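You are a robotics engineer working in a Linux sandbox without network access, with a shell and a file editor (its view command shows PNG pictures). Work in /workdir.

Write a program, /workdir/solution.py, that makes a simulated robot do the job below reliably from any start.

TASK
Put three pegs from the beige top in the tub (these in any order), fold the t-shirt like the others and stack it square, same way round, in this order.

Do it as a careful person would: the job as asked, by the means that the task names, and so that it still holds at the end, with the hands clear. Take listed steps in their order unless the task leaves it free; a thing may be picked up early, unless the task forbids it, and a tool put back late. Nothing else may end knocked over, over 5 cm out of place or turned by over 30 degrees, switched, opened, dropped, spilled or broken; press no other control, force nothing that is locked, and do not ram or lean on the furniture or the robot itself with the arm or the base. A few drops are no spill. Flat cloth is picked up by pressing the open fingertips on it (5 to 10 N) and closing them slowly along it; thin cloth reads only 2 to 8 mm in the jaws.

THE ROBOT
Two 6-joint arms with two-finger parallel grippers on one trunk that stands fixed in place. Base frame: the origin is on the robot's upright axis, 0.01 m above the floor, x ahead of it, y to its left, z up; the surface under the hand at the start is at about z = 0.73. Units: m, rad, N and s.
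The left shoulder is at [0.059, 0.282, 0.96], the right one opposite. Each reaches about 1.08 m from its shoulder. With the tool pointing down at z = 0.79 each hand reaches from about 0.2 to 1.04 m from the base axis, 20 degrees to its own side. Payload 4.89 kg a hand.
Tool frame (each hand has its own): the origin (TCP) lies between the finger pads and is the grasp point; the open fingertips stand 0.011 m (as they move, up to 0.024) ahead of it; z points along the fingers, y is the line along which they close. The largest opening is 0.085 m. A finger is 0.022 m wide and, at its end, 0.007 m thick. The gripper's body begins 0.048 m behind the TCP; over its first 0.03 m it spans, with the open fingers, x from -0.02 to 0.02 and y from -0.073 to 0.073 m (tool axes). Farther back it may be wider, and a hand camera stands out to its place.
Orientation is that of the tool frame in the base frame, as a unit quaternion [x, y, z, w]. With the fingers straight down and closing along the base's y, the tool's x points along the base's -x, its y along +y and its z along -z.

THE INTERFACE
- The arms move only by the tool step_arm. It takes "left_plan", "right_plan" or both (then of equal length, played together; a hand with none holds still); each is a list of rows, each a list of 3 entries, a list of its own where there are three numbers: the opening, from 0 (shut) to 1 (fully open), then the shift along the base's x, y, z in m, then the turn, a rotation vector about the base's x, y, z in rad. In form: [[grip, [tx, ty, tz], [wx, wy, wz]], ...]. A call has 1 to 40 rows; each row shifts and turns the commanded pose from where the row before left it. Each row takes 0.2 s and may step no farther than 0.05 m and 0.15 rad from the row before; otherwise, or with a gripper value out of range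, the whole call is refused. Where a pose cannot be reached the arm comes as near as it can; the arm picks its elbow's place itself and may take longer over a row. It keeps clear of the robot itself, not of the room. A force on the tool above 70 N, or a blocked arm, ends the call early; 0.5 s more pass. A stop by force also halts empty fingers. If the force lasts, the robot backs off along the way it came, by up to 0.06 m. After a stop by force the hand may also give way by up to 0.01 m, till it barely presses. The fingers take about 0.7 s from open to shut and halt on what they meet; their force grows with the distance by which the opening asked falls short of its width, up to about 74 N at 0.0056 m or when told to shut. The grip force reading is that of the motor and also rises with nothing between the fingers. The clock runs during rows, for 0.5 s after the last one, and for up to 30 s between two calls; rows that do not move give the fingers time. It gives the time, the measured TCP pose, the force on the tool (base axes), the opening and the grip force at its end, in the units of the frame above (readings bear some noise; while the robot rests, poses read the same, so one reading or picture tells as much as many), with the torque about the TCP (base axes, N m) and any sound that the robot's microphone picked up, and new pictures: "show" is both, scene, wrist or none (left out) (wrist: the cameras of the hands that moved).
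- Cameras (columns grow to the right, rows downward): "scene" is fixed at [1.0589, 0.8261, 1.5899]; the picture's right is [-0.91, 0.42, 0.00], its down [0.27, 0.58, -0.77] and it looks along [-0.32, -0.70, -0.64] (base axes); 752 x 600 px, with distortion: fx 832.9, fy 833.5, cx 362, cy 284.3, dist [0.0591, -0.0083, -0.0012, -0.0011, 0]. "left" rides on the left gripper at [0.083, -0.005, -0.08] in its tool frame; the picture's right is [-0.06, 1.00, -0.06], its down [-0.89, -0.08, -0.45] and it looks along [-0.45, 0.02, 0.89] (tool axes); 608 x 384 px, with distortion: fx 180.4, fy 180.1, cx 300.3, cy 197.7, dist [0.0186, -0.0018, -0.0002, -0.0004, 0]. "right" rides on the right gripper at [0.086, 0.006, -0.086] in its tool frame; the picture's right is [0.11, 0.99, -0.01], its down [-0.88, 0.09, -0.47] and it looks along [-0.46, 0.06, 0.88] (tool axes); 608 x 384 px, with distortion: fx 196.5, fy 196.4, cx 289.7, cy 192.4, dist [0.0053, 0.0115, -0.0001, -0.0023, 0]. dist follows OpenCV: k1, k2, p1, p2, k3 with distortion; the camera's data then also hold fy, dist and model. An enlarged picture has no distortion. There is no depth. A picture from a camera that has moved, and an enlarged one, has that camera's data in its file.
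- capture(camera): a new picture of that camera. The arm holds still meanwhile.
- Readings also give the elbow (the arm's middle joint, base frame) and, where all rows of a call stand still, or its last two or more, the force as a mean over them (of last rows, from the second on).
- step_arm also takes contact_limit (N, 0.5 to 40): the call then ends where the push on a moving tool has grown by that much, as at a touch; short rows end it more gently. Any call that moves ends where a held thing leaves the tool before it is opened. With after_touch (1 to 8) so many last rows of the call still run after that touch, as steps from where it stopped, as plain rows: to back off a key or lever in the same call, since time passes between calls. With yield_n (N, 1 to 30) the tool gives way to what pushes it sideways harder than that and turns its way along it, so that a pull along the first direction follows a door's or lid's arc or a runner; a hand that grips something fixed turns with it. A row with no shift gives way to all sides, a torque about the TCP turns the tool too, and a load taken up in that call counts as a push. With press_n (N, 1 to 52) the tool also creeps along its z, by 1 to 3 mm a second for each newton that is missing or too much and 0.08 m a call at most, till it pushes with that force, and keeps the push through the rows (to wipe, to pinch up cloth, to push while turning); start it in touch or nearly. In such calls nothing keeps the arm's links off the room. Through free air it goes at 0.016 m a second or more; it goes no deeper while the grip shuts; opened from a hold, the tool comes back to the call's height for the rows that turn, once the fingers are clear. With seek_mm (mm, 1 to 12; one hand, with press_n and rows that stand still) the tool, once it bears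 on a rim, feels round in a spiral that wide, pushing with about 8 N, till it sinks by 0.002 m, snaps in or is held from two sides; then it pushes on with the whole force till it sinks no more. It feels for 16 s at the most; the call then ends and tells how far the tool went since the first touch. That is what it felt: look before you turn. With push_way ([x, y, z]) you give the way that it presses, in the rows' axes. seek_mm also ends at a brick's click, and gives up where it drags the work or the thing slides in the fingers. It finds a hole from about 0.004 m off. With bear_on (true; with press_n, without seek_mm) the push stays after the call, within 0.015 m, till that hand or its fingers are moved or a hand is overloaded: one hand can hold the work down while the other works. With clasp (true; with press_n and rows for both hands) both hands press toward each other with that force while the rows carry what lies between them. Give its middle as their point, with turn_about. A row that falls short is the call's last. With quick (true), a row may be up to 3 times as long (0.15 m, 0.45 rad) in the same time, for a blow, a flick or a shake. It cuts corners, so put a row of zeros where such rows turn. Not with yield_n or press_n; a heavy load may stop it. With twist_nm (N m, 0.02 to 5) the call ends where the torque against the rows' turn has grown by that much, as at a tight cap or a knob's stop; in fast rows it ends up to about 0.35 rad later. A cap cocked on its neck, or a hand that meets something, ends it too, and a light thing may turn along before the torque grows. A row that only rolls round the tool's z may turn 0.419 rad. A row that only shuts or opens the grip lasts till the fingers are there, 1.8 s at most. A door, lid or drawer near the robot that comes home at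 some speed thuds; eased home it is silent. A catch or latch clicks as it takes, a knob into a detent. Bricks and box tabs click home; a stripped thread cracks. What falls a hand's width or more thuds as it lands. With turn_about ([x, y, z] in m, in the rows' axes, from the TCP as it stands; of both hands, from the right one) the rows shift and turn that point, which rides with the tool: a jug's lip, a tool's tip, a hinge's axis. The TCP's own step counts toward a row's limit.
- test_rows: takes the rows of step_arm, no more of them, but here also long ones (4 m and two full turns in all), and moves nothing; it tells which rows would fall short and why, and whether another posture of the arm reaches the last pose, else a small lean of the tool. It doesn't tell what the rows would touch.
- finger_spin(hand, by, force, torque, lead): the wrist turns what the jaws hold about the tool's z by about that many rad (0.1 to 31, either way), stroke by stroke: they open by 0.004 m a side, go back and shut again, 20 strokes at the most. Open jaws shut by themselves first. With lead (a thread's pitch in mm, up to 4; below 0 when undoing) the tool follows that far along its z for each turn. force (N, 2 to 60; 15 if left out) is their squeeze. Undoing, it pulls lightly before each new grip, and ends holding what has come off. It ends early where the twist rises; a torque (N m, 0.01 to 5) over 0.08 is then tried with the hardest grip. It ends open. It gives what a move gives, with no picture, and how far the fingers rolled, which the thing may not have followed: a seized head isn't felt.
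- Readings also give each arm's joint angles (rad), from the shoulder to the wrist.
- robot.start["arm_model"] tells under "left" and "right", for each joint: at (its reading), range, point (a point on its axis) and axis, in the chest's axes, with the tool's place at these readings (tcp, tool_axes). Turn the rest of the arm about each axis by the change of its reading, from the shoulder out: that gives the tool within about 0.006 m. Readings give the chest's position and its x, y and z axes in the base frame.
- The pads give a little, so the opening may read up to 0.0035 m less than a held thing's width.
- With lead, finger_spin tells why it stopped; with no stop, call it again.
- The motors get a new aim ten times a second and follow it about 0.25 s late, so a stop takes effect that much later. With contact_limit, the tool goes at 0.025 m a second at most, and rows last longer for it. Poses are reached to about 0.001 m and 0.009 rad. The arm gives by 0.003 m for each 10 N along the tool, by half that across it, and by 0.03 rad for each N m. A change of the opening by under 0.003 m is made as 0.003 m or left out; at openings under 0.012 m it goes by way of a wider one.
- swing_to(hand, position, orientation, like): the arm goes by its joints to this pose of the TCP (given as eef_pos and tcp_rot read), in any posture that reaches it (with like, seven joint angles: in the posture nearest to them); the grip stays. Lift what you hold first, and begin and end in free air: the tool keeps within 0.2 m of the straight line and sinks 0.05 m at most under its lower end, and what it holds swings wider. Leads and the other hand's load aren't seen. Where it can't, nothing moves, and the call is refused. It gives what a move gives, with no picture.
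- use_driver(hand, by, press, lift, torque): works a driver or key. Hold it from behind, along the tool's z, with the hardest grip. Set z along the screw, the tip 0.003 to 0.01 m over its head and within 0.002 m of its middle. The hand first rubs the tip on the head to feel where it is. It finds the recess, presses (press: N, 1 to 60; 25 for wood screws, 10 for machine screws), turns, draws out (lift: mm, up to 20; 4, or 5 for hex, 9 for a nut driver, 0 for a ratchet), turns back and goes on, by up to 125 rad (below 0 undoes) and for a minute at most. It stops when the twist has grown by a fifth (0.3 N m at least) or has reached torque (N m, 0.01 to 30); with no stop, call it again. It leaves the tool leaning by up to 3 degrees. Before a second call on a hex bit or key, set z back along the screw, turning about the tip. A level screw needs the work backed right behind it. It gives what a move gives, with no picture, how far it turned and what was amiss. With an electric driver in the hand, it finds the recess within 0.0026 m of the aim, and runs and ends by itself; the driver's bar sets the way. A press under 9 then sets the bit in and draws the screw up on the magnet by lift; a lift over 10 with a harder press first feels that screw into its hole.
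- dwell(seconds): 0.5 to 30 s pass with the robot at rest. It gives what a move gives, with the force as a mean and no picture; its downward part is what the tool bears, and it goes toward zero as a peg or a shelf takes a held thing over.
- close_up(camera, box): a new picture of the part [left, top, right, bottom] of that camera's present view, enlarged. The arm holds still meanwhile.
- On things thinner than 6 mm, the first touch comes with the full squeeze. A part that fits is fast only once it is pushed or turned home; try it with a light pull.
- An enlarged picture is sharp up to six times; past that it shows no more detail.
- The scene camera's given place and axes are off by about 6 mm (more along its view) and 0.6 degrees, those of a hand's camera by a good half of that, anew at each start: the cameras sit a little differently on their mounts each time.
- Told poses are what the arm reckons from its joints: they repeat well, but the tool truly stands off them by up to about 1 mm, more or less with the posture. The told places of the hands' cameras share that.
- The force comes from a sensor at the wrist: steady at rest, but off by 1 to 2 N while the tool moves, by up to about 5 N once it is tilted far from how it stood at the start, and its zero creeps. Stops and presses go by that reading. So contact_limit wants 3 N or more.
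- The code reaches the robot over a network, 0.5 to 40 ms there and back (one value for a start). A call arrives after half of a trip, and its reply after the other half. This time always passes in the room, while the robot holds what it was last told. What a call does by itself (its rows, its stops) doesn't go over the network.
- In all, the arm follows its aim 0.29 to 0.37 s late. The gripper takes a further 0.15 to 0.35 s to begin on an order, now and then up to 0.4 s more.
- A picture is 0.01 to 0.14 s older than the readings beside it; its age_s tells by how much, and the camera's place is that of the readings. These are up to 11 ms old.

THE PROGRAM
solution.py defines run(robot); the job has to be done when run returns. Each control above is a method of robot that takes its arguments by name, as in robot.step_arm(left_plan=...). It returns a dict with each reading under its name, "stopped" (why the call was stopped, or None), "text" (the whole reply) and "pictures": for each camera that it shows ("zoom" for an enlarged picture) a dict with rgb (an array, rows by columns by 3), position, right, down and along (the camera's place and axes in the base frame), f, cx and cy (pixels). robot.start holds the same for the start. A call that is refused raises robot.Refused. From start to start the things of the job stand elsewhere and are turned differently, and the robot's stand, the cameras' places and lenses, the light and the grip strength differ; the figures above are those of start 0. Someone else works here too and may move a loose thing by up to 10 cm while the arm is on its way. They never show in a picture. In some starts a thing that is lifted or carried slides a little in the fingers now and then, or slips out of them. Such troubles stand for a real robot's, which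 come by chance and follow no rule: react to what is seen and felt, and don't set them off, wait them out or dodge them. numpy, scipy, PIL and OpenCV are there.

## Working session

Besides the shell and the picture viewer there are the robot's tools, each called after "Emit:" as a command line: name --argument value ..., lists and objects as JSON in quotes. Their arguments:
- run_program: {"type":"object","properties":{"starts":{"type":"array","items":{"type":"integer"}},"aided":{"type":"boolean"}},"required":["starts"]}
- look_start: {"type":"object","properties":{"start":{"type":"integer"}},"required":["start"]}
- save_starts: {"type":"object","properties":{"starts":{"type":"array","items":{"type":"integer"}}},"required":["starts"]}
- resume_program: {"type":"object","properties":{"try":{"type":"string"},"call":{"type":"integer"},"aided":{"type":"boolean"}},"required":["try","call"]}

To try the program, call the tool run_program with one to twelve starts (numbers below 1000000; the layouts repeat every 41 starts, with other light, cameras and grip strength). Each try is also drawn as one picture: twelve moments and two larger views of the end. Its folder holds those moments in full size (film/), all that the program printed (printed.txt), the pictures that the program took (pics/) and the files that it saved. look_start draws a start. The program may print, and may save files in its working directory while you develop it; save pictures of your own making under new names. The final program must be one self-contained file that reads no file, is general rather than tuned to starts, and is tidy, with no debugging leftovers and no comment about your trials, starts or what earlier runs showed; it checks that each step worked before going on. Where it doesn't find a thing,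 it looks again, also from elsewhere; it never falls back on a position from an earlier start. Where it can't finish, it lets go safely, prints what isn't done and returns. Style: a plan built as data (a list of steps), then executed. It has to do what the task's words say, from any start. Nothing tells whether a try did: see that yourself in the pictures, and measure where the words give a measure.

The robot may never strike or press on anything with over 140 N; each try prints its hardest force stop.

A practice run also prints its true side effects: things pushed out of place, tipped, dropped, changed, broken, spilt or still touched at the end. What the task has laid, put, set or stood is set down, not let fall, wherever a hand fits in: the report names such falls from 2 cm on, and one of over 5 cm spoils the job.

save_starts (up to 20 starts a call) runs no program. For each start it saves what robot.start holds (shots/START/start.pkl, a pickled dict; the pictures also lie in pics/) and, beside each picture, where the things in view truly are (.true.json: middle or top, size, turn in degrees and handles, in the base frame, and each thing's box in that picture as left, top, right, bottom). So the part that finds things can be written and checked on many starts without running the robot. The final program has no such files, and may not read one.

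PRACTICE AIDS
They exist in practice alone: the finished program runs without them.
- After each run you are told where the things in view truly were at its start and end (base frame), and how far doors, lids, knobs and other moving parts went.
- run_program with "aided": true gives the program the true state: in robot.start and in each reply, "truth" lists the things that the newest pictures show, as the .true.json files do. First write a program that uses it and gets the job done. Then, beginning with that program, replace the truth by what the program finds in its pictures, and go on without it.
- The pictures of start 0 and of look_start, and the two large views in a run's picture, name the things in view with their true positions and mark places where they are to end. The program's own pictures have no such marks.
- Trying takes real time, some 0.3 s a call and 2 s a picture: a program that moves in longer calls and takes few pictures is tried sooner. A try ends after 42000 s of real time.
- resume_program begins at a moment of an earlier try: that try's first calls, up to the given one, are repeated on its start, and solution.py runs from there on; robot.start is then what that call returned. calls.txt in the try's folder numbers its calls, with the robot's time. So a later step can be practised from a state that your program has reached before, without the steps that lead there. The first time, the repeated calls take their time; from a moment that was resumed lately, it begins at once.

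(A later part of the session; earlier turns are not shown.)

```bash
cd /workdir && cat src/a_geom.py src/c_arms.py dev/hooks.py build.py
```

```text
"""Pegs into the tub, then the t-shirt folded like those on the pile and stacked on it.

The shirt lies face up, so it is first turned over by drawing it across the table's near
edge.  Its sides are folded onto its back, its hem is folded up to the collar, and the
packet is taken by its fold and laid on the pile, which brings the front to the top again.

A pose is [x, y, z, yaw, lean_x, lean_y]: the place of the shut fingertips, the hand's turn
about the vertical, and the way (length: the angle) that the fingers point off straight down.
"""
from collections import namedtuple
from itertools import combinations, product

import cv2
import numpy as np
from scipy import ndimage, optimize
from scipy.spatial.transform import Rotation

HANDS = ("left", "right")
SIDE = {"left": 1, "right": -1}
OTHER = {"left": "right", "right": "left"}
OPEN = 0.085        # widest gap of the jaws
FINGER = 0.022      # width of a finger
TIP = 0.023         # nearly shut fingertips stand this far ahead of the TCP
ROW_TIME, ROW_TURN, MOST_ROWS = 0.2, 0.145, 40
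STRETCH = 0.803     # most that is asked of upper arm and forearm together
DOWN = Rotation.from_quat([0, 1, 0, 0])


class Trouble(Exception):
    """A step cannot be finished."""


# ---------------------------------------------------------------- geometry

def heading(angle):
    return np.array([np.cos(angle), np.sin(angle)])


def bearing(vector):
    return float(np.arctan2(vector[1], vector[0]))


def length(vector):
    return float(np.linalg.norm(vector))


def nearest_turn(angle, to, period=np.pi):
    """The angle, shifted by whole periods to lie nearest to another."""
    return to + (angle - to + period / 2) % period - period / 2


class Frame:
    """Axes on the table: u ahead, v to the left of it."""

    def __init__(self, origin, yaw):
        self.origin, self.yaw = np.array(origin[:2], float), float(yaw)
        self.u, self.v = heading(yaw), heading(yaw + np.pi / 2)

    def at(self, u, v):
        return self.origin + np.multiply.outer(u, self.u) + np.multiply.outer(v, self.v)

    def world(self, points):
        points = np.asarray(points)
        return self.at(points[..., 0], points[..., 1])

    def local(self, points):
        return (np.asarray(points) - self.origin) @ np.array([self.u, self.v]).T

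    def moved(self, u, v=0.0, turn=0.0):
        return Frame(self.at(u, v), self.yaw + turn)

    def box(self, u0, u1, v0, v1):
        return self.world([(u0, v0), (u1, v0), (u1, v1), (u0, v1)])


class Box(namedtuple("Box", "frame length width")):
    """A rectangle about its frame's origin, its length along u."""

    def corners(self, margin=0.0):
        u, v = self.length / 2 + margin, self.width / 2 + margin
        return self.frame.box(-u, u, -v, v)

    def border(self):
        return np.linspace(self.corners(), np.roll(self.corners(), 1, 0), 12).reshape(-1, 2)


def make_pose(xy, z, yaw, lean=(0.0, 0.0)):
    return np.array([xy[0], xy[1], z, yaw, lean[0], lean[1]], float)


def shifted(pose, xy=(0.0, 0.0), z=0.0):
    return pose + [xy[0], xy[1], z, 0, 0, 0]


def attitude(pose):
    lean = Rotation.from_rotvec([pose[5], -pose[4], 0])
    return lean * Rotation.from_rotvec([0, 0, pose[3]]) * DOWN


def tcp_of(pose):
    return pose[:3] - attitude(pose).apply([0, 0, TIP])


def pose_of(tcp, rotation):
    fingers = rotation.apply([0, 0, 1])
    lean = heading(bearing(fingers)) * np.arctan2(length(fingers[:2]), -fingers[2])
    upright = Rotation.from_rotvec([-lean[1], lean[0], 0]) * rotation
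    tip = tcp + TIP * fingers
    return make_pose(tip, tip[2], bearing(upright.apply([-1, 0, 0])), lean)


def shoulder(hand):
    return np.array([0.06, SIDE[hand] * 0.42, 0.96])


def stretch(hand, tip, fingers):
    """Span from shoulder to first wrist joint for fingertips at tip (one or many)."""
    wrist = tip - (0.242 + TIP) * fingers - shoulder(hand)
    radius = np.maximum(np.hypot(wrist[..., 0], wrist[..., 1]), 0.14)
    pan = np.arctan2(wrist[..., 1], wrist[..., 0]) + SIDE[hand] * np.arcsin(0.133 / radius)
    link = np.cross(fingers, np.stack([-np.sin(pan), np.cos(pan), 0 * pan], -1))
    joint = wrist - 0.1 * link / np.linalg.norm(link, axis=-1, keepdims=True)
    return np.hypot(joint[..., 0] * np.cos(pan) + joint[..., 1] * np.sin(pan), joint[..., 2])


def pose_stretch(hand, pose):
    return float(stretch(hand, pose[:3], attitude(pose).apply([0, 0, 1])))


def reaches(hand, pose):
    return pose_stretch(hand, pose) <= STRETCH


def leaned(hand, pose, way=None, most=0.8, span=STRETCH):
    """The pose with the fingers leaning outward (or along way) as far as reach calls for."""
    outward = heading(bearing(pose[:3] - shoulder(hand)))
    way = outward if way is None else way * np.sign(way @ outward)
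    pose = pose.copy()
    while pose_stretch(hand, pose) > span and (length(pose[4:]) < most or pose[4:] @ way < 0):
        pose[4:] += 0.02 * way
    return pose


# ---------------------------------------------------------------- the arms

class Arms:
    """Moves the hands through poses and takes pictures with their cameras."""

    def __init__(self, robot):
        self.robot, self.reading = robot, robot.start
        self.asked_gap = {hand: min(self.gap(hand), OPEN) for hand in HANDS}
        self.mounts = {hand: Mount(self.raw_picture(hand), *self.tool(hand)) for hand in HANDS}

    def tool(self, hand):
        return (np.array(self.reading[hand + "_eef_pos"]),
                Rotation.from_quat(self.reading[hand + "_tcp_rot"]))

    def pose(self, hand):
        return pose_of(*self.tool(hand))

    def gap(self, hand):
        return self.reading[hand + "_finger_gap"]

    def raw_picture(self, hand):
        return self.robot.capture(camera=hand)["pictures"][hand]

    def picture(self, hand, around=None, z=None):
        """What a hand's camera sees, enlarged round some points if they are given."""
        mount = self.mounts[hand]
        if around is None:
            return mount.corrected(self.raw_picture(hand))
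        tcp, rotation = self.tool(hand)
        points = np.column_stack([around, np.full(len(around), z)])
        rays = (rotation.inv().apply(points - tcp) - mount.place) @ mount.axes.T
        pixels = mount.lens["f"] * rays[:, :2] / rays[:, 2:] + [mount.lens["cx"], mount.lens["cy"]]
        full = np.array([mount.columns, mount.rows])
        share = max(((np.ptp(pixels, axis=0) + 24) / full).max(), 0.25)
        if share > 0.85:
            return mount.corrected(self.raw_picture(hand))
        low = np.clip((pixels.min(0) + pixels.max(0) - share * full) / 2, 0, (1 - share) * full)
        box = [int(edge) for edge in (*low, *(low + share * full))]
        return mount.corrected(self.robot.close_up(camera=hand, box=box)["pictures"]["zoom"])

    def _play(self, rows, **options):
        """Plays rows; tells whether a touch that was asked for ended them."""
        self.reading = self.robot.step_arm(**{hand + "_plan": rows[hand] for hand in rows}, **options)
        reason = self.reading["stopped"] or ""
        touched = "as was asked" in reason
        if reason and not touched and "left the tool" not in reason:
            raise Trouble("an arm met something in its way")
        return touched

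    def _row(self, hand, shift=(0, 0, 0), turn=(0, 0, 0)):
        return [float(np.clip(self.asked_gap[hand] / OPEN, 0, 1)),
                [float(x) for x in shift], [float(x) for x in turn]]

    def follow(self, paths, speed=0.22, gap=None, **options):
        """Takes the hands in step through their poses; tells whether a touch ended the move."""
        hands, goals = list(paths), np.array(list(zip(*paths.values())))
        if gap is not None:
            self.asked_gap.update({hand: gap for hand in hands})
        while len(goals):
            track, legs = [np.array([self.pose(hand) for hand in hands])], [0]
            for leg, goal in enumerate(goals):
                count = 1 + int(max(max(length(way[:3]) / (speed * ROW_TIME),
                                        (abs(way[3]) + length(way[4:])) / ROW_TURN) for way in goal - track[-1]))
                track.extend(np.linspace(track[-1], goal, count + 1)[1:])
                legs += [leg] * (count - 1) + [leg + 1]
            track = np.array(track[:MOST_ROWS + 1])
            rows = {hand: [self._row(hand, tcp_of(b) - tcp_of(a), (attitude(b) * attitude(a).inv()).as_rotvec())
                           for a, b in zip(track[:-1, i], track[1:, i])] for i, hand in enumerate(hands)}
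            if self._play(rows, **options):
                return True
            off = np.linalg.norm(track[..., :3] - [self.pose(hand)[:3] for hand in hands], axis=-1).max(1)
            if self.reading["stopped"]:     # what was held is gone: the move goes on
                goals = goals[legs[off.argmin()]:]
            elif off[-1] > 0.012:           # a pose is out of reach: on to the next one
                goals = goals[legs[max(off.argmin() - 1, 0)] + 1:]
            else:
                goals = goals[legs[len(track) - 1]:]
        return False

    def move(self, hand, *poses, **options):
        return self.follow({hand: poses}, **options)

    def set_jaws(self, hands, gap):
        self.asked_gap.update({hand: gap for hand in hands})
        self._play({hand: [self._row(hand)] for hand in hands})

    def press_and_shut(self, hands, force, toward=None):
        """Presses the open fingertips down and shuts them slowly along the cloth.

        With a way given, the finger on that side stays put and the other comes to it.
        """
        rows = {}
        for hand in hands:
            rows[hand] = [self._row(hand)] * 5
            gaps, step = np.linspace(self.asked_gap[hand], 0, int(self.asked_gap[hand] / 0.006) + 2, retstep=True)
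            rub = 0.0012 * heading(self.pose(hand)[3])
            for index, gap in enumerate(gaps[1:]):
                self.asked_gap[hand] = gap
                shift = (-1) ** index * rub if toward is None else -step / 2 * toward
                rows[hand].append(self._row(hand, (*shift, 0)))
            rows[hand] += [self._row(hand)] * 4
        self._play(rows, press_n=force, push_way=[0, 0, -1])

    def travel(self, hand, pose, clear_z, gap=None):
        """Takes one hand to a pose by a way no lower than clear_z, the other standing aside."""
        self.park(OTHER[hand], clear_z)
        return self._hop(hand, pose, clear_z, gap)

    def park(self, hand, clear_z):
        rest = make_pose((0.5, {"left": 0.46, "right": -0.4}[hand]), 1.06, -SIDE[hand] * 0.8)
        if length(self.pose(hand)[:3] - rest[:3]) > 0.02:
            self._hop(hand, rest, clear_z, None)

    def _hop(self, hand, pose, clear_z, gap):
        ends = (self.pose(hand), pose)
        raised = [leaned(hand, shifted(end, z=clear_z - end[2])) for end in ends if end[2] < clear_z - 0.005]
        return self.move(hand, *raised, pose, gap=gap)

    def viewpoint(self, points, z, hands=HANDS, above=None, yaws=None, lowest=0.2):
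        """The hand and pose from which all points show, as nearly from above as can be."""
        above = np.mean(points, 0) if above is None else above
        targets = np.column_stack([points, np.full(len(points), z)])
        best = (np.inf, None, None)
        for hand in hands:
            mount = self.mounts[hand]
            toward = Frame(above, bearing(above - shoulder(hand)[:2]))
            back, aside, height = (grid.ravel() for grid in np.meshgrid(
                np.arange(-0.03, 0.31, 0.03), [-0.05, 0, 0.05], np.arange(lowest, 0.58, 0.035)))
            eyes = np.column_stack([toward.at(-back, aside), z + height])
            price = 2 * np.hypot(back, aside) / height + height
            now = self.pose(hand)
            for yaw, out, over in product(np.radians(np.arange(-120, 121, 30)) if yaws is None else yaws,
                                          (-0.15, 0, 0.15, 0.3, 0.45), (-0.17, 0, 0.17)):
                lean = out * toward.u + over * toward.v
                tool = attitude(make_pose((0, 0), 0, yaw, lean)).as_matrix()
                tips = eyes + tool @ ([0, 0, TIP] - mount.place)
                hidden = ~mount.shows((targets - eyes[:, None]) @ tool @ mount.axes.T, 10)
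                cost = (price + 3 * hidden.sum(1) + 0.2 * np.linalg.norm(tips - now[:3], axis=1)
                        + 0.03 * abs(yaw - now[3]) + 0.1 * length(lean))
                cost[(stretch(hand, tips, tool[:, 2]) > STRETCH - 0.01) | (tips[:, 2] < z + 0.085)] = np.inf
                if cost.min() < best[0]:
                    tip = tips[cost.argmin()]
                    best = (cost.min(), hand, make_pose(tip, tip[2], yaw, lean))
        if best[1] is None:
            raise Trouble("no hand can get a view of the work")
        return best[1:]


# ---- development hooks
import time as _time, pickle as _pickle, sys as _sys, traceback as _tb
_run = run
class _Spy:
    def __init__(s, robot):
        s.r = robot; s.start = robot.start; s.Refused = robot.Refused; s.n = 0; s.t0 = _time.time(); s.log = open('log.txt', 'w', buffering=1); s.truth = None; s.k = 0
    def note(s, *a):
        import re; print(re.sub(r'(\d\.\d{4})\d+', r'\1', ' '.join(map(str, a)).replace('np.float64', '')), file=s.log)
    def where(s):
        return '/'.join(f.name for f in _tb.extract_stack() if hasattr(Job, f.name) and f.name not in ('travel', '__init__'))
    def __getattr__(s, name):
        def call(**k):
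            w = s.where()
            cloth = name == 'step_arm' and not w.startswith(('survey', 'stow')) and 'look' not in w and w and (any(0 < k[p][-1][0] < .2 or k[p][-1][0] == 0 for p in k if p.endswith('_plan')))
            L = getattr(s.r, name)(**k); s.n += 1
            if L.get('truth'): s.truth = L['truth']
            if name == 'step_arm':
                s.note(f"[{s.n}] {w} t={L['clock']:.1f} w={_time.time()-s.t0:.0f}", *[f"| {h[0]} {L[h+'_eef_pos']} F{L[h+'_contact_force']} g{L[h+'_finger_gap']} {L[h+'_grip_force']}" for h in HANDS if h+'_plan' in k], (L['stopped'] or '')[:150])
                if SNAP and not w.startswith(('survey', 'stow')) and 'look' not in w and any(k[p][-1][0] == 0 and L[p[:-5]+'_finger_gap'] > .0005 for p in k if p.endswith('_plan')):
                    p = s.r.capture(camera='scene')['pictures']['scene']; s.n += 1
                    cv2.imwrite(f's{s.n:03d}_{w.split("/")[0]}.jpg', p['rgb'][:, :, ::-1])
            return L
        return call
_view = Job.view
def _view2(self, hand, points, height, zoom=True):
    v = _view(self, hand, points, height, zoom); s = self.arms.robot
    im = v.rgb[:, :, ::-1].copy(); im[~v.seen] //= 2
    name = f'v{s.n:03d}_{s.where().split("/")[0]}'
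    cv2.imwrite(name + '.jpg', im, [1, 93])
    _pickle.dump(dict(corner=v.corner, z=v.z, eye=v.eye, hand=hand, truth=s.truth, err={h: self.arms.mounts[h].error for h in HANDS}, z0=self.z,
        **{k: (f.origin, f.yaw) for k, f in (('table', self.table), ('back', self.lie), ('pile', self.pile and self.pile.frame), ('tub', self.tub and self.tub.frame)) if f}), open(name + '.pkl', 'wb'))
    s.note('   view', name, hand, np.round(v.eye, 3))
    return v
Job.view = _view2
def run(robot):
    spy = _Spy(robot)
    K.update(VARIANTS.get(robot.start['pictures']['scene']['f'], {})) if 'K' in globals() else 0
    globals()['note'] = spy.note
    jobs = []; init = Job.__init__
    def init2(self, r): init(self, r); jobs.append(self)
    Job.__init__ = init2
    try: _run(spy)
    finally:
        j = jobs[0]
        spy.note('z', j.z, 'table', j.table and (j.table.origin, j.table.yaw), 'pile', j.pile and (j.pile.frame.origin, j.pile.frame.yaw, j.pile[1:]), 'err', {h: np.round(j.arms.mounts[h].error*1000, 1) for h in HANDS})
import sys,pickle,glob
# build.py final | build.py "variants dict by start" [snap] [extra files]
src=''.join(open(f).read() for f in sorted(glob.glob('/workdir/src/*.py')))
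if sys.argv[1]!='final':
    V=eval(sys.argv[1]); V2={pickle.load(open(f'/workdir/shots/{i}/start.pkl','rb'))['pictures']['scene']['f']:v for i,v in V.items()}
    assert len(V2)==len(V)
    src+=f'\nVARIANTS={V2!r}\nSNAP={len(sys.argv)>2 and sys.argv[2]=="1"}\n'+open('/workdir/dev/hooks.py').read()+''.join(open(f).read() for f in sys.argv[3:])
open('/workdir/solution.py','w').write(src); compile(src,'solution.py','exec')
```

```bash
cd /workdir && cat src/b_see.py; cat sheet.py lg.sh ts.py
```

```text
# ---------------------------------------------------------------- seeing

# Half outline of the flat shirt: u runs from the collar's points to the hem.
SHIRT_LENGTH = 0.358
HALF_BODY = 0.135
CUFF_TOP, CUFF_BOTTOM = np.array([0.095, 0.218]), np.array([0.168, 0.173])
HALF_OUTLINE = np.array([(0.013, 0.0), (0.011, 0.03), (0.0, 0.048), (0.012, 0.064), CUFF_TOP,
                         CUFF_BOTTOM, (0.153, HALF_BODY), (SHIRT_LENGTH, HALF_BODY)])
CUFF = np.array([CUFF_TOP, CUFF_BOTTOM, CUFF_BOTTOM - (0.011, 0.027), CUFF_TOP - (0.015, 0.027)])
OUTLINE = np.vstack([HALF_OUTLINE, HALF_OUTLINE[:0:-1] * [1, -1]])


def camera_axes(picture):
    return np.array([picture["right"], picture["down"], picture["along"]])


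def rays_to(picture, xy, z):
    points = np.concatenate([xy, np.full(xy.shape[:-1] + (1,), z)], -1)
    return (points - picture["position"]) @ camera_axes(picture).T


def land(picture, rays, z):
    ways, eye = rays @ camera_axes(picture), picture["position"]
    return eye[:2] + ways[:, :2] * (z - eye[2]) / ways[:, 2:]


def match_views(one, other):
    """Places of the same corners in two top views."""
    usable = one.on_table & other.on_table & ~(one.yellow | one.blue)
    usable = one.morph(usable, cv2.MORPH_ERODE, 0.04).astype(np.uint8)
    greys = [np.clip(170 * np.exp(view.light), 0, 255).astype(np.uint8) for view in (one, other)]
    greys = [np.where(one.on_table & other.on_table, grey, np.uint8(170)) for grey in greys]
    seeds = cv2.goodFeaturesToTrack(greys[0], 80, 0.12, 8, mask=usable, blockSize=7)
    if seeds is None:
        return np.zeros((0, 2)), np.zeros((0, 2))
    moved, found, _ = cv2.calcOpticalFlowPyrLK(*greys, seeds, None, winSize=(21, 21), maxLevel=3)
    good = (found[:, 0] > 0) & (np.linalg.norm(moved - seeds, axis=-1)[:, 0] * one.cell < 0.02)
    return tuple(one.corner + one.cell * cells[good, 0, ::-1] for cells in (seeds, moved))


class Mount:
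    """A hand camera as it sits on the tool."""

    def __init__(self, picture, tcp, rotation):
        back = rotation.inv()
        self.place = back.apply(picture["position"] - tcp)
        self.axes = back.apply([picture["right"], picture["down"], picture["along"]])
        self.lens = {key: picture[key] for key in ("f", "fy", "cx", "cy")}
        self.rows, self.columns = picture["rgb"].shape[:2]
        to_tips = np.array([0.014, 0, 0.026]) - self.place
        self.off_fingers = self.axes @ [to_tips[2], 0, -to_tips[0]]
        self.error = np.zeros(6)

    def corrected(self, picture, error=None):
        """The picture with the camera's shift and turn on its bracket taken out."""
        error = self.error if error is None else error
        axes = camera_axes(picture)
        right, down, along = Rotation.from_rotvec(error[3:]).as_matrix() @ axes
        return dict(picture, position=picture["position"] + error[:3] @ axes,
                    right=right, down=down, along=along)

    def calibrate(self, pictures, centre, z, table):
        """Finds the error that makes several pictures of flat things agree."""
        for _ in range(2):
            shots = [self.corrected(picture) for picture in pictures]
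            views = [TopView(shot, self, centre, z, 0.2, table=table) for shot in shots]
            matches = []
            for a, b in combinations(range(len(views)), 2):
                places = match_views(views[a], views[b])
                matches.append([(pictures[i], rays_to(shots[i], xy, z)) for i, xy in zip((a, b), places)])

            def misfit(error):
                gaps = [error / ([0.004] * 3 + [0.007] * 3)]
                for pair in matches:
                    one, other = (land(self.corrected(p, error), rays, z) for p, rays in pair)
                    gaps.append((one - other).ravel() / 0.001)
                return np.concatenate(gaps)

            self.error = optimize.least_squares(misfit, self.error, loss="soft_l1", x_scale=0.003).x
        if length(self.error[:3]) > 0.025 or length(self.error[3:]) > 0.04:
            self.error = np.zeros(6)

    def shows(self, rays, margin):
        """Which rays (camera axes) are in the picture and clear of the fingers."""
        depth = np.maximum(rays[..., 2], 1e-6)
        column = self.lens["cx"] + self.lens["f"] * rays[..., 0] / depth
        row = self.lens["cy"] + self.lens["fy"] * rays[..., 1] / depth
        return ((column > margin) & (column < self.columns - margin) & (row > margin)
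                & (row < self.rows - margin) & (rays @ self.off_fingers > 0))


class TopView:
    """A hand camera's picture laid out on a level plane, with its colours sorted."""

    def __init__(self, picture, mount, centre, z, half=0.35, cell=0.001, table=None):
        self.cell, self.z, self.eye = cell, z, picture["position"]
        self.corner = np.asarray(centre[:2]) - half
        count = int(2 * half / cell)
        self.xy = self.corner + cell * np.stack(np.indices((count, count)), -1)
        rays = rays_to(picture, self.xy, z)
        column, row = self._pixels(picture, rays)
        rows, columns = picture["rgb"].shape[:2]
        self.seen = (mount.shows(rays, -30) & (column > 1) & (column < columns - 2)
                     & (row > 1) & (row < rows - 2))
        self.rgb = cv2.remap(picture["rgb"], column, row, cv2.INTER_CUBIC)
        self.log = np.log(cv2.GaussianBlur(self.rgb.astype(np.float32), (0, 0), 0.8) + 4)
        self.on_table = self.seen & (table.local(self.xy)[..., 0] > 0 if table
                                     else self.xy[..., 0] > 0.68)
        self._sort_colours()

    @staticmethod
    def _pixels(picture, rays):
        depth = np.maximum(rays[..., 2], 0.02)
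        x, y = rays[..., 0] / depth, rays[..., 1] / depth
        k1, k2, p1, p2, k3 = picture.get("dist", np.zeros(5))
        r2 = x * x + y * y
        radial = 1 + r2 * (k1 + r2 * (k2 + r2 * k3))
        x, y = (x * radial + 2 * p1 * x * y + p2 * (r2 + 2 * x * x),
                y * radial + p1 * (r2 + 2 * y * y) + 2 * p2 * x * y)
        column = picture["cx"] + picture["f"] * x
        row = picture["cy"] + picture.get("fy", picture["f"]) * y
        return column.clip(-9, 9e3).astype(np.float32), row.clip(-9, 9e3).astype(np.float32)

    def _sort_colours(self):
        """Colours are taken relative to the table's, which cancels the camera's cast."""
        light = self.log[..., 1]
        warm, cool = self.log[..., 0] - light, self.log[..., 2] - light
        plain = self.on_table & (np.abs(warm - 0.1) < 0.3) & (np.abs(cool + 0.2) < 0.35)
        plain = plain if plain.sum() > 50 else np.ones_like(plain)
        plain &= light > np.percentile(light[plain], 90) - 0.5
        self.warm, self.cool, self.light = (c - np.median(c[plain]) for c in (warm, cool, light))
        self.red = self.seen & (self.warm > 0.28) & (self.cool > -0.08)
        self.blue = self.seen & (self.cool - self.warm > 0.42) & (self.warm < -0.1) & (self.light > -1.5)
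        self.yellow = self.seen & (self.cool < -0.5) & (self.light > -0.8)

    def disc(self, diameter):
        size = int(diameter / self.cell) | 1
        return cv2.getStructuringElement(cv2.MORPH_ELLIPSE, (size, size))

    def morph(self, mask, operation, diameter):
        return cv2.morphologyEx(mask.astype(np.uint8), operation, self.disc(diameter)) > 0

    def area(self, mask):
        return float(mask.sum()) * self.cell ** 2

    def largest(self, mask, least_area):
        labels, count = ndimage.label(mask)
        if count:
            blob = labels == 1 + np.argmax(np.bincount(labels.ravel())[1:])
            if self.area(blob) >= least_area:
                return ndimage.binary_fill_holes(blob)
        return None

    def whole(self, blob):
        """Whether the picture shows the blob with table all round it."""
        if blob is None or blob[[0, -1]].any() or blob[:, [0, -1]].any():
            return False
        return not (self.morph(blob, cv2.MORPH_DILATE, 0.006) & ~self.seen).any()

    def outline(self, blob):
        contours, _ = cv2.findContours(blob.astype(np.uint8), cv2.RETR_EXTERNAL, cv2.CHAIN_APPROX_NONE)
        return self.corner + self.cell * max(contours, key=len)[:, 0, ::-1]

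    def inside(self, polygon):
        mask = np.zeros(self.seen.shape, np.uint8)
        cells = np.round((polygon - self.corner) / self.cell).astype(np.int32)
        return cv2.fillPoly(mask, [cells[:, ::-1].copy()], 1) > 0

    def sample(self, image, points):
        cells = np.moveaxis((np.asarray(points) - self.corner) / self.cell, -1, 0)
        return ndimage.map_coordinates(image.astype(np.float32), cells, order=1)

    def shirt(self):
        """The shirt's red cloth together with the white stripes between."""
        red = self.morph(self.red, cv2.MORPH_OPEN, 0.004)
        return self.largest(self.morph(red, cv2.MORPH_CLOSE, 0.018), 0.008)

    def pile(self):
        return self.largest(self.morph(self.blue & self.on_table, cv2.MORPH_OPEN, 0.006), 0.008)

    def tub(self):
        """The hull of the yellow, since pegs may hide parts of it."""
        yellow = self.morph(self.yellow & self.on_table, cv2.MORPH_OPEN, 0.006)
        if self.area(yellow) < 0.002:
            return None
        yellow &= self.cool < 0.7 * np.median(self.cool[yellow])
        blob = self.largest(self.morph(yellow, cv2.MORPH_OPEN, 0.004), 0.002)
        return None if blob is None else self.hull(blob)

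    def hull(self, blob):
        corners = cv2.convexHull(np.argwhere(blob).astype(np.int32))[:, 0]
        return self.inside(self.corner + self.cell * corners)


def fit_box(points, yaw):
    """The smallest rectangle round the points, its u axis the one nearest to yaw."""
    angle = cv2.minAreaRect((points * 1000).astype(np.float32))[2]
    axes = Frame((0, 0), nearest_turn(np.radians(angle), yaw, np.pi / 2))
    return bounding_box(points, axes.yaw)


def bounding_box(points, yaw):
    axes = Frame((0, 0), yaw)
    low, high = axes.local(points).min(0), axes.local(points).max(0)
    return Box(Frame(axes.world((low + high) / 2), yaw), *(high - low))


def find_bars(view, wood, where):
    """Peg-shaped bars in a map of how wooden each cell looks (0 to 1), best first."""
    wood = np.where(where, wood, 0).astype(np.float32)
    reach = int(0.04 / view.cell)
    offsets = view.cell * (np.stack(np.indices((2 * reach + 1,) * 2), -1) - reach)
    yaws = np.radians(np.arange(0, 180, 10))
    scores = []
    for yaw in yaws:
        along, across = np.abs(np.moveaxis(Frame((0, 0), yaw).local(offsets), -1, 0))
        core = (along < 0.033) & (across < 0.0055)
        flanks = (along < 0.033) & (across > 0.008) & (across < 0.013)
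        scores.append(cv2.filter2D(wood, -1, core / core.sum() - 0.5 * flanks / flanks.sum()))
    best, which = np.max(scores, 0), np.argmax(scores, 0)
    bars = []
    while best.max() > 0.33:
        cell = np.unravel_index(best.argmax(), best.shape)
        frame = Frame(view.xy[cell], yaws[which[cell]])
        best[cell] = 0
        for _ in range(3):
            local = frame.local(view.xy)
            body = (np.abs(local) < [0.048, 0.011]).all(-1) & (wood > 0.4)
            if body.sum() < 20:
                break
            points = view.xy[body]
            frame = Frame(points.mean(0), bearing(np.linalg.eigh(np.cov(points.T))[1][:, 1]))
            ends = np.percentile(frame.local(points)[:, 0], [0.5, 99.5])
            frame = Frame(frame.at(ends.mean(), 0), frame.yaw)
        else:
            if 0.05 < ends[1] - ends[0] < 0.09:
                bars.append(frame)
        best[(np.abs(frame.local(view.xy)) < [0.05, 0.011]).all(-1)] = 0
    return bars


def find_table_edge(view, near):
    """The table's near edge, as the plainest straight step of colour short of a point."""
    along = np.arange(-0.25, 0.25, 0.005)
    back = np.arange(-0.2, 0.0, 0.002)
    cloth = view.morph(view.red | view.blue, cv2.MORPH_DILATE, 0.012)
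    best = (0.0, None)
    for yaw in np.radians(np.arange(-25, 25.1, 0.5)):
        frame = Frame(near, yaw)
        points = frame.at(*np.meshgrid(back, along, indexing="ij"))
        usable = view.sample(view.seen & ~cloth, points) > 0.99
        colour = np.stack([view.sample(c, points) for c in (view.light, 3 * view.warm, 3 * view.cool)], -1)
        step = np.linalg.norm(colour[4:] - colour[:-4], axis=-1)
        score = (np.minimum(step, 0.3) * (usable[4:] & usable[:-4])).mean(1)
        score = ndimage.gaussian_filter1d(score, 1.5)
        if score.max() > best[0]:
            best = (score.max(), Frame(frame.at(back[2 + score.argmax()], 0), yaw))
    return best[1] if best[0] > 0.08 else None


def fit_shirt(view, blob, yaw, lower_only=False):
    """Where the flat shirt's outline best agrees with the blob's; u runs collar to hem."""
    closed = np.vstack([OUTLINE, OUTLINE[:1]])
    marks = np.vstack([np.linspace(a, b, int(length(b - a) / 0.006) + 1, endpoint=False)
                       for a, b in zip(closed, closed[1:])])
    weight = np.where(marks[:, 0] > 0.17, 1.0, 0.15 if lower_only else 1.0)
    distance = view.cell * (ndimage.distance_transform_edt(blob) - ndimage.distance_transform_edt(~blob))
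    distance = distance.astype(np.float32)
    middle = np.array([0.18, 0.0])

    def misfit(state, scale):
        gaps = view.sample(distance, Frame(state, state[2]).world(marks - middle))
        return float(weight @ (gaps ** 2 / (gaps ** 2 + scale ** 2)))

    fits = []
    for turn in (-0.4, -0.2, 0.0, 0.2, 0.4):
        state = np.append(view.xy[blob].mean(0), yaw + turn)
        for scale in (0.02, 0.005):
            simplex = state + np.vstack([np.zeros(3), np.diag([scale, scale, 5 * scale])])
            state = optimize.minimize(misfit, state, (scale,), "Nelder-Mead", options={
                "initial_simplex": simplex, "xatol": 3e-4, "fatol": 0.02}).x
        fits.append((misfit(state, 0.005), tuple(state)))
    state = min(fits)[1]
    return Frame(Frame(state, state[2]).world(-middle), state[2])


def find_pegs(view, tub):
    """The pegs that lie on the table outside the tub."""
    wood = np.clip((view.warm - view.cool - 0.1) / 0.22, 0, 1) * (view.cool < -0.02)
    solid = view.tub()
    if solid is not None:
        near_tub = view.morph(solid, cv2.MORPH_DILATE, 0.008)
    else:
        patches = view.morph(view.yellow, cv2.MORPH_OPEN, 0.02)
        near_tub = view.inside(tub.corners(0.002)) | view.morph(patches, cv2.MORPH_DILATE, 0.008)
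    return find_bars(view, wood, view.on_table & ~near_tub)


def find_springs(view, tub):
    """The pegs in the tub, known by their steel springs."""
    pale = cv2.GaussianBlur(view.log[..., 2], (0, 0), 2) - cv2.GaussianBlur(view.log[..., 2], (0, 0), 6)
    pale[~view.inside(tub.corners(-0.017))] = 0
    peaks = (pale == ndimage.maximum_filter(pale, 15)) & (pale > max(0.55 * pale.max(), 0.1))
    return view.xy[peaks]


def spans(edge, stations):
    """Least and greatest v of an outline at each u."""
    slices = [edge[np.abs(edge[:, 0] - u) < np.abs(edge[:, 0] - u).min() + 0.004, 1] for u in stations]
    return np.array([(v.min(), v.max()) for v in slices])


def fit_folded(points, yaw):
    """The rectangle of a folded garment, laid midway between its long sides."""
    for _ in range(2):
        box = bounding_box(points, yaw)
        stations = box.length * np.linspace(-0.33, 0.33, 12)
        sides = spans(box.frame.local(points), stations)
        slope, offset = np.polyfit(stations, sides.mean(1), 1)
        yaw += slope
    return Box(box.frame.moved(0, offset, slope), box.length, np.ptp(sides, axis=1).mean())


def fit_pile(view, blob):
    """The top shirt of the pile; u runs from its fold to its collar, known by the notch."""
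    points = view.outline(blob)
    first = fit_box(points, 0.0).frame.yaw

    def notch(box):
        u, v = box.frame.local(points).T
        tips = [u[(side * v > 0.03) & (side * v < 0.06)].max() for side in (1, -1)]
        return np.mean(tips) - u[np.abs(v) < 0.02].max() + 0.2 * (box.length - box.width)

    rough = max((bounding_box(points, nearest_turn(first + k * np.pi / 2, 0, 2 * np.pi))
                 for k in range(4)), key=notch)
    return fit_folded(points, rough.frame.yaw)
import sys,glob,cv2,numpy as np,os,pickle
# sheet.py run scale [starts] : one row per start with the cloth views
run,sc=sys.argv[1],float(sys.argv[2]); only=sys.argv[3:]
skip=int(os.environ.get('SKIP',0)); last=int(os.environ.get('LAST',99)); mx=int(os.environ.get('MAX',99))
rows=[]
for d in sorted(glob.glob(f'runs/{run}_*'),key=lambda d:int(d.split('start')[1].split('_')[0])):
    st=d.split('start')[1]
    if only and st not in only: continue
    ims=[]
    fs=[f for f in sorted(glob.glob(d+'/v*.jpg')) if 'survey' not in f and 'stow' not in f and os.environ.get('PAT','') in f]
    for f in fs[skip:][-last:][:mx]:
        im=cv2.imread(f); im=im[85:-85,85:-85]
        im=cv2.resize(im,None,fx=sc,fy=sc,interpolation=cv2.INTER_AREA if sc<1 else cv2.INTER_CUBIC)
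        cv2.putText(im,st+' '+os.path.basename(f)[1:11],(2,11),0,.38,(0,0,0),1); ims.append(im)
    if not ims: continue
    H=max(i.shape[0] for i in ims)
    rows.append(np.hstack([np.pad(i,((0,H-i.shape[0]),(0,2),(0,0))) for i in ims]))
per=int(os.environ.get('PER',1))
W=max(r.shape[1] for r in rows);H=max(r.shape[0] for r in rows)
rows=[np.pad(r,((0,H-r.shape[0]+2),(0,W-r.shape[1]),(0,0))) for r in rows]
while len(rows)%per: rows.append(rows[0]*0)
M=np.vstack([np.hstack(rows[i:i+per]) for i in range(0,len(rows),per)]);print(M.shape)
cv2.imwrite('pics/m0.png',M)
#!/bin/bash
# lg.sh run pattern [starts]
r=$1; p=$2; shift; shift
for d in $(ls -d runs/${r}_start* | sort -t t -k3 -n); do s=${d##*start}; if [ $# -gt 0 ] && [[ ! " $* " =~ " $s " ]]; then continue; fi; echo "== $s $(tail -c 300 $d/printed.txt | cut -c1-70 | tail -1)"; grep -E "$p" $d/log.txt | grep -v "as much as" | sed -E 's/ t=[0-9.]+ w=[0-9]+//; s/ F\[[^]]*\]//g' | cut -c1-${W:-200}; done
import sys,glob,pickle,numpy as np
# ts.py run starts : truth of the shirt at each cloth view, in the frame of the face-down shirt
for s in sys.argv[2:]:
    F=None; last=None
    for f in sorted(glob.glob(f'runs/{sys.argv[1]}_start{s}*/v*.pkl')):
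        if 'survey' in f or 'stow' in f: continue
        d=pickle.load(open(f,'rb')); t=d['truth']
        if not t or 'back' not in d: continue
        t=t['things'] if isinstance(t,dict) else t
        x=[x for x in t if x['name']=='striped t-shirt']
        if not x: continue
        x=x[0]; P=np.array(x['own_corners']+[x['neck']])
        if F is None:
            u=(P[0]+P[1])[:2]/2-P[4,:2];u/=np.linalg.norm(u);F=(P[4,:2],np.array([u,[-u[1],u[0]]]))
        L=np.round(1000*np.column_stack([(P[:,:2]-F[0])@F[1].T,P[:,2]-d['z0']])).astype(int).tolist()
        if L!=last: print(s,f.split('/')[-1][1:11],'hem',*L[:2],'cuffs',*L[2:4],'neck',L[4],'top',round(1000*(x['top_z']-d['z0'])))
        last=L
```

```bash
cd /workdir && rm -f pics/m0.png; SKIP=1 MAX=9 python3 sheet.py 009 0.45 && ./lg.sh 009 "settle|strip|packet|result|stopped|Stopped|blocked|limit"
```

```text
(2272, 2338, 3)
== 1 Stopped: the sides do not stay folded. Not done: fold its sides in; fo
[96] settle/look_at_back/find/look | r [0.4997, -0.3996, 1.0827] g0.0181 0.0 
[97] settle/look_at_back/find/look | l [0.8302, 0.1018, 1.1197] g0.0185 0.0 
   view v098_settle left [0.744 0.068 1.19 ]
settle 0.9827 margin 0.0086 0.0274 0.0186
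strip [[-120, 120], [-205, 209], [-131, 131], [-133, 131], [-131, 130]]
strip [[-120, 66], [-204, 70], [-129, 72], [-131, 82], [-128, 85]]
strip [[-82, 70], [-201, 78], [-161, 86], [-115, 99], [-110, 101]]
strip [[-68, 73], [-197, 81], [-162, 88], [-113, 94], [-110, 95]]
strip [[-45, 76], [-177, 86], [-160, 88], [-108, 103], [-105, 106]]
strip [[-29, 76], [-167, 90], [-161, 94], [-106, 104], [-105, 103]]
strip [[-36, 25], [-170, 56], [-156, 101], [-124, 67], [-133, 26]]
strip [[-124, 55], [-140, 81], [-128, 129], [-116, 90], [-131, 46]]
strip [[-117, 61], [-134, 90], [-115, 136], [-113, 97], [-130, 56]]
== 4 Stopped: an arm met something in its way. Not done: stack the shirt on
[96] settle/look_at_back/find/look | l [0.4995, 0.4592, 1.0828] g0.018 0.1 
[97] settle/look_at_back/find/look | r [0.7345, -0.2055, 1.1698] g0.0184 0.1 
   view v098_settle right [ 0.662 -0.254  1.248]
settle 0.9643 margin -0.0470 -0.0481 0.0122
[99] settle/slide | r [0.8185, -0.2598, 0.7742] g0.0707 0.1 
[101] settle/slide | r [0.889, -0.275, 0.8138] g0.0707 0.0 
[102] settle/look_at_back/find/look | r [0.7439, -0.3123, 1.1916] g0.0707 0.0 
   view v103_settle right [ 0.741 -0.239  1.283]
settle 0.9612 margin 0.0158 -0.0477 0.0124
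strip [[-49, 58], [-163, 170], [-142, 145], [-133, 130], [-133, 125]]
strip [[-49, 59], [-162, 79], [-136, 74], [-132, 93], [-131, 121]]
strip [[-46, 57], [-159, 81], [-136, 78], [-129, 75], [-129, 66]]
strip [[-48, 56], [-80, 80], [-75, 75], [-108, 73], [-130, 63]]
strip [[-47, 57], [-79, 80], [-76, 76], [-81, 75], [-70, 67]]
[147] fold_half/look_at_packet/find/look | l [0.4995, 0.4603, 1.0828] g0.0248 0.0 
[148] fold_half/look_at_packet/find/look | r [0.8137, -0.1924, 1.0241] g0.0245 0.0 
packet ((0.1885), (0.1603)) [0.1022 0.0465] -0.1102
[155] stack/look_at_packet/find/look | r [0.7357, -0.2202, 0.9916] g0.0707 0.1 
packet ((0.1837), (0.1606)) [-0.0435  0.0607] -0.1063
[163] stack | r [0.5707, -0.6723, 0.8159] g0.0504 0.0 stopped in row 6 (right hand): the arm was blocked (hand on something outside); the commanded pose is now the measured one
== 7 Stopped: the folded shirt was not caught. Not done: stack the shirt on
[94] settle/look_at_back/find/look | l [0.4995, 0.4595, 1.0825] g0.0177 0.1 
[95] settle/look_at_back/find/look | r [0.6719, -0.2524, 1.1681] g0.018 0.1 
   view v096_settle right [ 0.6   -0.294  1.25 ]
settle 0.9763 margin -0.0665 -0.0483 0.0274
[97] settle/slide | r [0.7546, -0.3259, 0.7716] g0.0701 0.1 
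[99] settle/slide | r [0.8421, -0.354, 0.8119] g0.0701 0.0 
[100] settle/look_at_back/find/look | r [0.7692, -0.3455, 1.1677] g0.0701 0.0 
   view v101_settle right [ 0.697 -0.304  1.248]
settle 0.9708 margin 0.0193 -0.0453 0.0302
strip [[-63, 67], [-154, 160], [-136, 140], [-132, 133], [-130, 131]]
strip [[-71, 67], [-154, 82], [-134, 75], [-131, 101], [-128, 114]]
strip [[-68, 66], [-155, 84], [-134, 76], [-131, 76], [-129, 70]]
strip [[-63, 62], [-86, 81], [-78, 74], [-112, 74], [-118, 67]]
strip [[-62, 61], [-87, 82], [-81, 75], [-77, 76], [-67, 68]]
[145] fold_half/look_at_packet/find/look | l [0.5002, 0.4597, 1.0826] g0.0251 0.0 
[146] fold_half/look_at_packet/find/look | r [0.8106, -0.2787, 0.9916] g0.0248 0.0 
packet ((0.1983), (0.1462)) [0.1005 0.0363] -0.0792
[153] stack/look_at_packet/find/look | r [0.679, -0.3321, 0.9584] g0.0707 0.1 
packet ((0.1799), (0.1452)) [-0.0284  0.0446] -0.0462
== 12 Stopped: the sides do not stay folded. Not done: fold its sides in; fo
[100] settle/look_at_back/find/look | r [0.4989, -0.3991, 1.0822] g0.0182 0.0 
[101] settle/look_at_back/find/look | l [0.6941, -0.0937, 1.1604] g0.0175 0.0 
   view v102_settle left [ 0.701 -0.161  1.263]
settle 0.9827 margin 0.0282 -0.0819 0.0327
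strip [[-118, 120], [-152, 154], [-131, 134], [-134, 133], [-131, 130]]
strip [[-116, 80], [-149, 84], [-131, 76], [-132, 115], [-129, 132]]
strip [[-115, 79], [-149, 84], [-130, 79], [-131, 72], [-129, 63]]
strip [[-94, 74], [-85, 89], [-85, 77], [-121, 70], [-131, 58]]
strip [[-87, 66], [-102, 86], [-93, 83], [-77, 83], [-45, 83]]
strip [[-58, 52], [-96, 97], [-86, 90], [-67, 92], [-38, 97]]
strip [[25, 48], [-95, 102], [-84, 87], [-75, 87], [-56, 83]]
strip [[-45, 52], [-91, 95], [-84, 92], [-75, 88], [-55, 85]]
strip [[-44, 54], [-89, 97], [-80, 96], [-69, 92], [-50, 89]]
== 13 
[96] settle/look_at_back/find/look | l [0.4996, 0.4597, 1.0829] g0.018 0.0 
[97] settle/look_at_back/find/look | r [0.7876, -0.2194, 1.1405] g0.018 0.1 
   view v098_settle right [ 0.699 -0.2    1.224]
settle 0.9769 margin 0.0002 -0.0036 0.0021
[99] settle/slide | r [0.8446, -0.2389, 0.7754] g0.0708 0.1 
[101] settle/slide | r [0.868, -0.2503, 0.8163] g0.0703 0.0 
[102] settle/look_at_back/find/look | r [0.7735, -0.1479, 1.1623] g0.0703 0.1 
   view v103_settle right [ 0.721 -0.202  1.261]
settle 0.9767 margin 0.0180 0.0025 0.0082
strip [[-70, 66], [-157, 164], [-138, 149], [-135, 132], [-133, 129]]
strip [[-71, 57], [-162, 72], [-143, 66], [-137, 95], [-135, 124]]
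strip [[-70, 57], [-161, 72], [-142, 70], [-137, 74], [-135, 69]]
strip [[-70, 57], [-87, 69], [-77, 69], [-111, 72], [-133, 65]]
strip [[-70, 57], [-87, 70], [-78, 69], [-81, 73], [-69, 68]]
[147] fold_half/look_at_packet/find/look | l [0.4993, 0.4601, 1.0837] g0.0247 0.2 
[148] fold_half/look_at_packet/find/look | r [0.8101, -0.1541, 1.0263] g0.0247 0.1 
packet ((0.1878), (0.1408)) [0.0933  0.0519] -0.0578
[155] stack/look_at_packet/find/look | r [0.722, -0.213, 1.001] g0.0703 0.1 
packet ((0.1825), (0.1416)) [-0.0380   0.0617] -0.0869
result ((0.1831), (0.1451)) [0.0058 0.0012  ] -0.0118 pile ((0.1703), (0.1523))
== 19 Stopped: an arm met something in its way. Not done: stack the shirt on
[96] settle/look_at_back/find/look | l [0.4996, 0.4608, 1.0832] g0.0179 0.1 
[97] settle/look_at_back/find/look | r [0.724, -0.1138, 1.1939] g0.0179 0.0 
   view v098_settle right [ 0.713 -0.178  1.283]
settle 0.9889 margin 0.0087 -0.0819 0.0181
strip [[-127, 126], [-209, 215], [-133, 133], [-134, 132], [-133, 129]]
strip [[-127, 77], [-201, 77], [-130, 76], [-131, 82], [-131, 85]]
strip [[-81, 69], [-81, 71], [-79, 71], [-78, 79], [-77, 83]]
[126] fold_half/look_at_packet/find/look | l [0.5004, 0.4592, 1.0822] g0.0253 0.0 
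[127] fold_half/look_at_packet/find/look | r [0.8297, -0.1198, 0.9922] g0.0248 0.1 
packet ((0.1885), (0.1583)) [0.1138 0.0490] -0.0689
[134] stack/look_at_packet/find/look | r [0.6556, -0.2265, 0.9928] g0.0697 0.1 
packet ((0.1872), (0.1589)) [-0.0440  0.0595] -0.0775
[144] stack/find/look | r [0.8016, -0.6428, 0.9922] g0.0508 0.0 stopped in row 5 (right hand): the arm was blocked; the commanded pose is now the measured one
== 43 
[96] settle/look_at_back/find/look | r [0.501, -0.3994, 1.0835] g0.018 0.0 
[97] settle/look_at_back/find/look | l [0.7276, 0.0151, 1.2015] g0.018 0.3 
   view v098_settle left [ 0.753 -0.05   1.29 ]
settle 0.9924 margin 0.0360 -0.0001 0.0090
[99] settle/slide | l [0.5011, 0.4598, 1.0837] g0.018 0.1 
[100] settle/slide | r [0.8535, -0.1079, 0.7773] g0.0707 0.0 
[102] settle/slide | r [0.8562, -0.1289, 0.8169] g0.0707 0.2 
[103] settle/look_at_back/find/look | r [0.8273, -0.101, 1.1814] g0.0707 0.1 
   view v104_settle right [ 0.746 -0.083  1.248]
settle 0.9857 margin 0.0318 0.0199 0.0285
[105] settle/slide | r [0.5, -0.3988, 1.0834] g0.0707 0.0 
[106] settle/slide | l [0.8364, 0.0109, 0.7774] g0.07 0.0 
[108] settle/slide | l [0.8346, 0.0306, 0.8184] g0.07 0.0 
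[109] settle/look_at_back/find/look | l [0.7337, 0.016, 1.1998] g0.07 0.0 
   view v110_settle left [ 0.759 -0.05   1.288]
settle 0.9942 margin 0.0344 0.0008 0.0101
strip [[-130, 123], [-213, 209], [-137, 129], [-137, 128], [-135, 126]]
strip [[-129, 78], [-206, 76], [-133, 71], [-134, 71], [-132, 67]]
strip [[-71, 72], [-72, 72], [-72, 71], [-73, 70], [-76, 64]]
[139] fold_half/look_at_packet/find/look | l [0.4996, 0.4592, 1.0834] g0.0256 0.1 
[140] fold_half/look_at_packet/find/look | r [0.8269, -0.1111, 0.9606] g0.0256 0.1 
packet ((0.1854), (0.1372)) [0.1062 0.0181] -0.0536
[147] stack/look_at_packet/find/look | r [0.7492, -0.0516, 0.9632] g0.07 0.0 
packet ((0.1814), (0.1383)) [-0.0416  0.0244] -0.0443
result ((0.1841), (0.1439)) [ 0.0010  -0.0001] 0.0046 pile ((0.1694), (0.1517))
== 84 Stopped: the sides do not stay folded. Not done: fold its sides in; fo
[96] settle/look_at_back/find/look | l [0.4998, 0.4588, 1.0825] g0.018 0.0 
[97] settle/look_at_back/find/look | r [0.7381, 0.015, 1.2026] g0.018 0.1 
   view v098_settle right [ 0.756 -0.047  1.274]
settle 0.9848 margin 0.0329 0.0085 0.0150
strip [[-117, 119], [-208, 214], [-129, 134], [-130, 133], [-129, 132]]
strip [[-116, 76], [-203, 78], [-126, 78], [-128, 84], [-127, 89]]
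strip [[-73, 81], [-194, 86], [-163, 91], [-112, 95], [-107, 99]]
strip [[-71, 82], [-197, 87], [-163, 90], [-116, 92], [-114, 88]]
strip [[-29, 77], [-164, 94], [-164, 97], [-105, 99], [-103, 104]]
strip [[-29, 76], [-176, 96], [-161, 96], [-110, 92], [-110, 90]]
strip [[-132, -47], [-133, -38], [-131, 130], [-103, 113], [-114, 53]]
strip [[-125, -23], [-125, -23], [-125, 130], [-100, 116], [-112, 59]]
strip [[-123, -13], [-123, -13], [-124, 126], [-98, 115], [-111, 64]]
```

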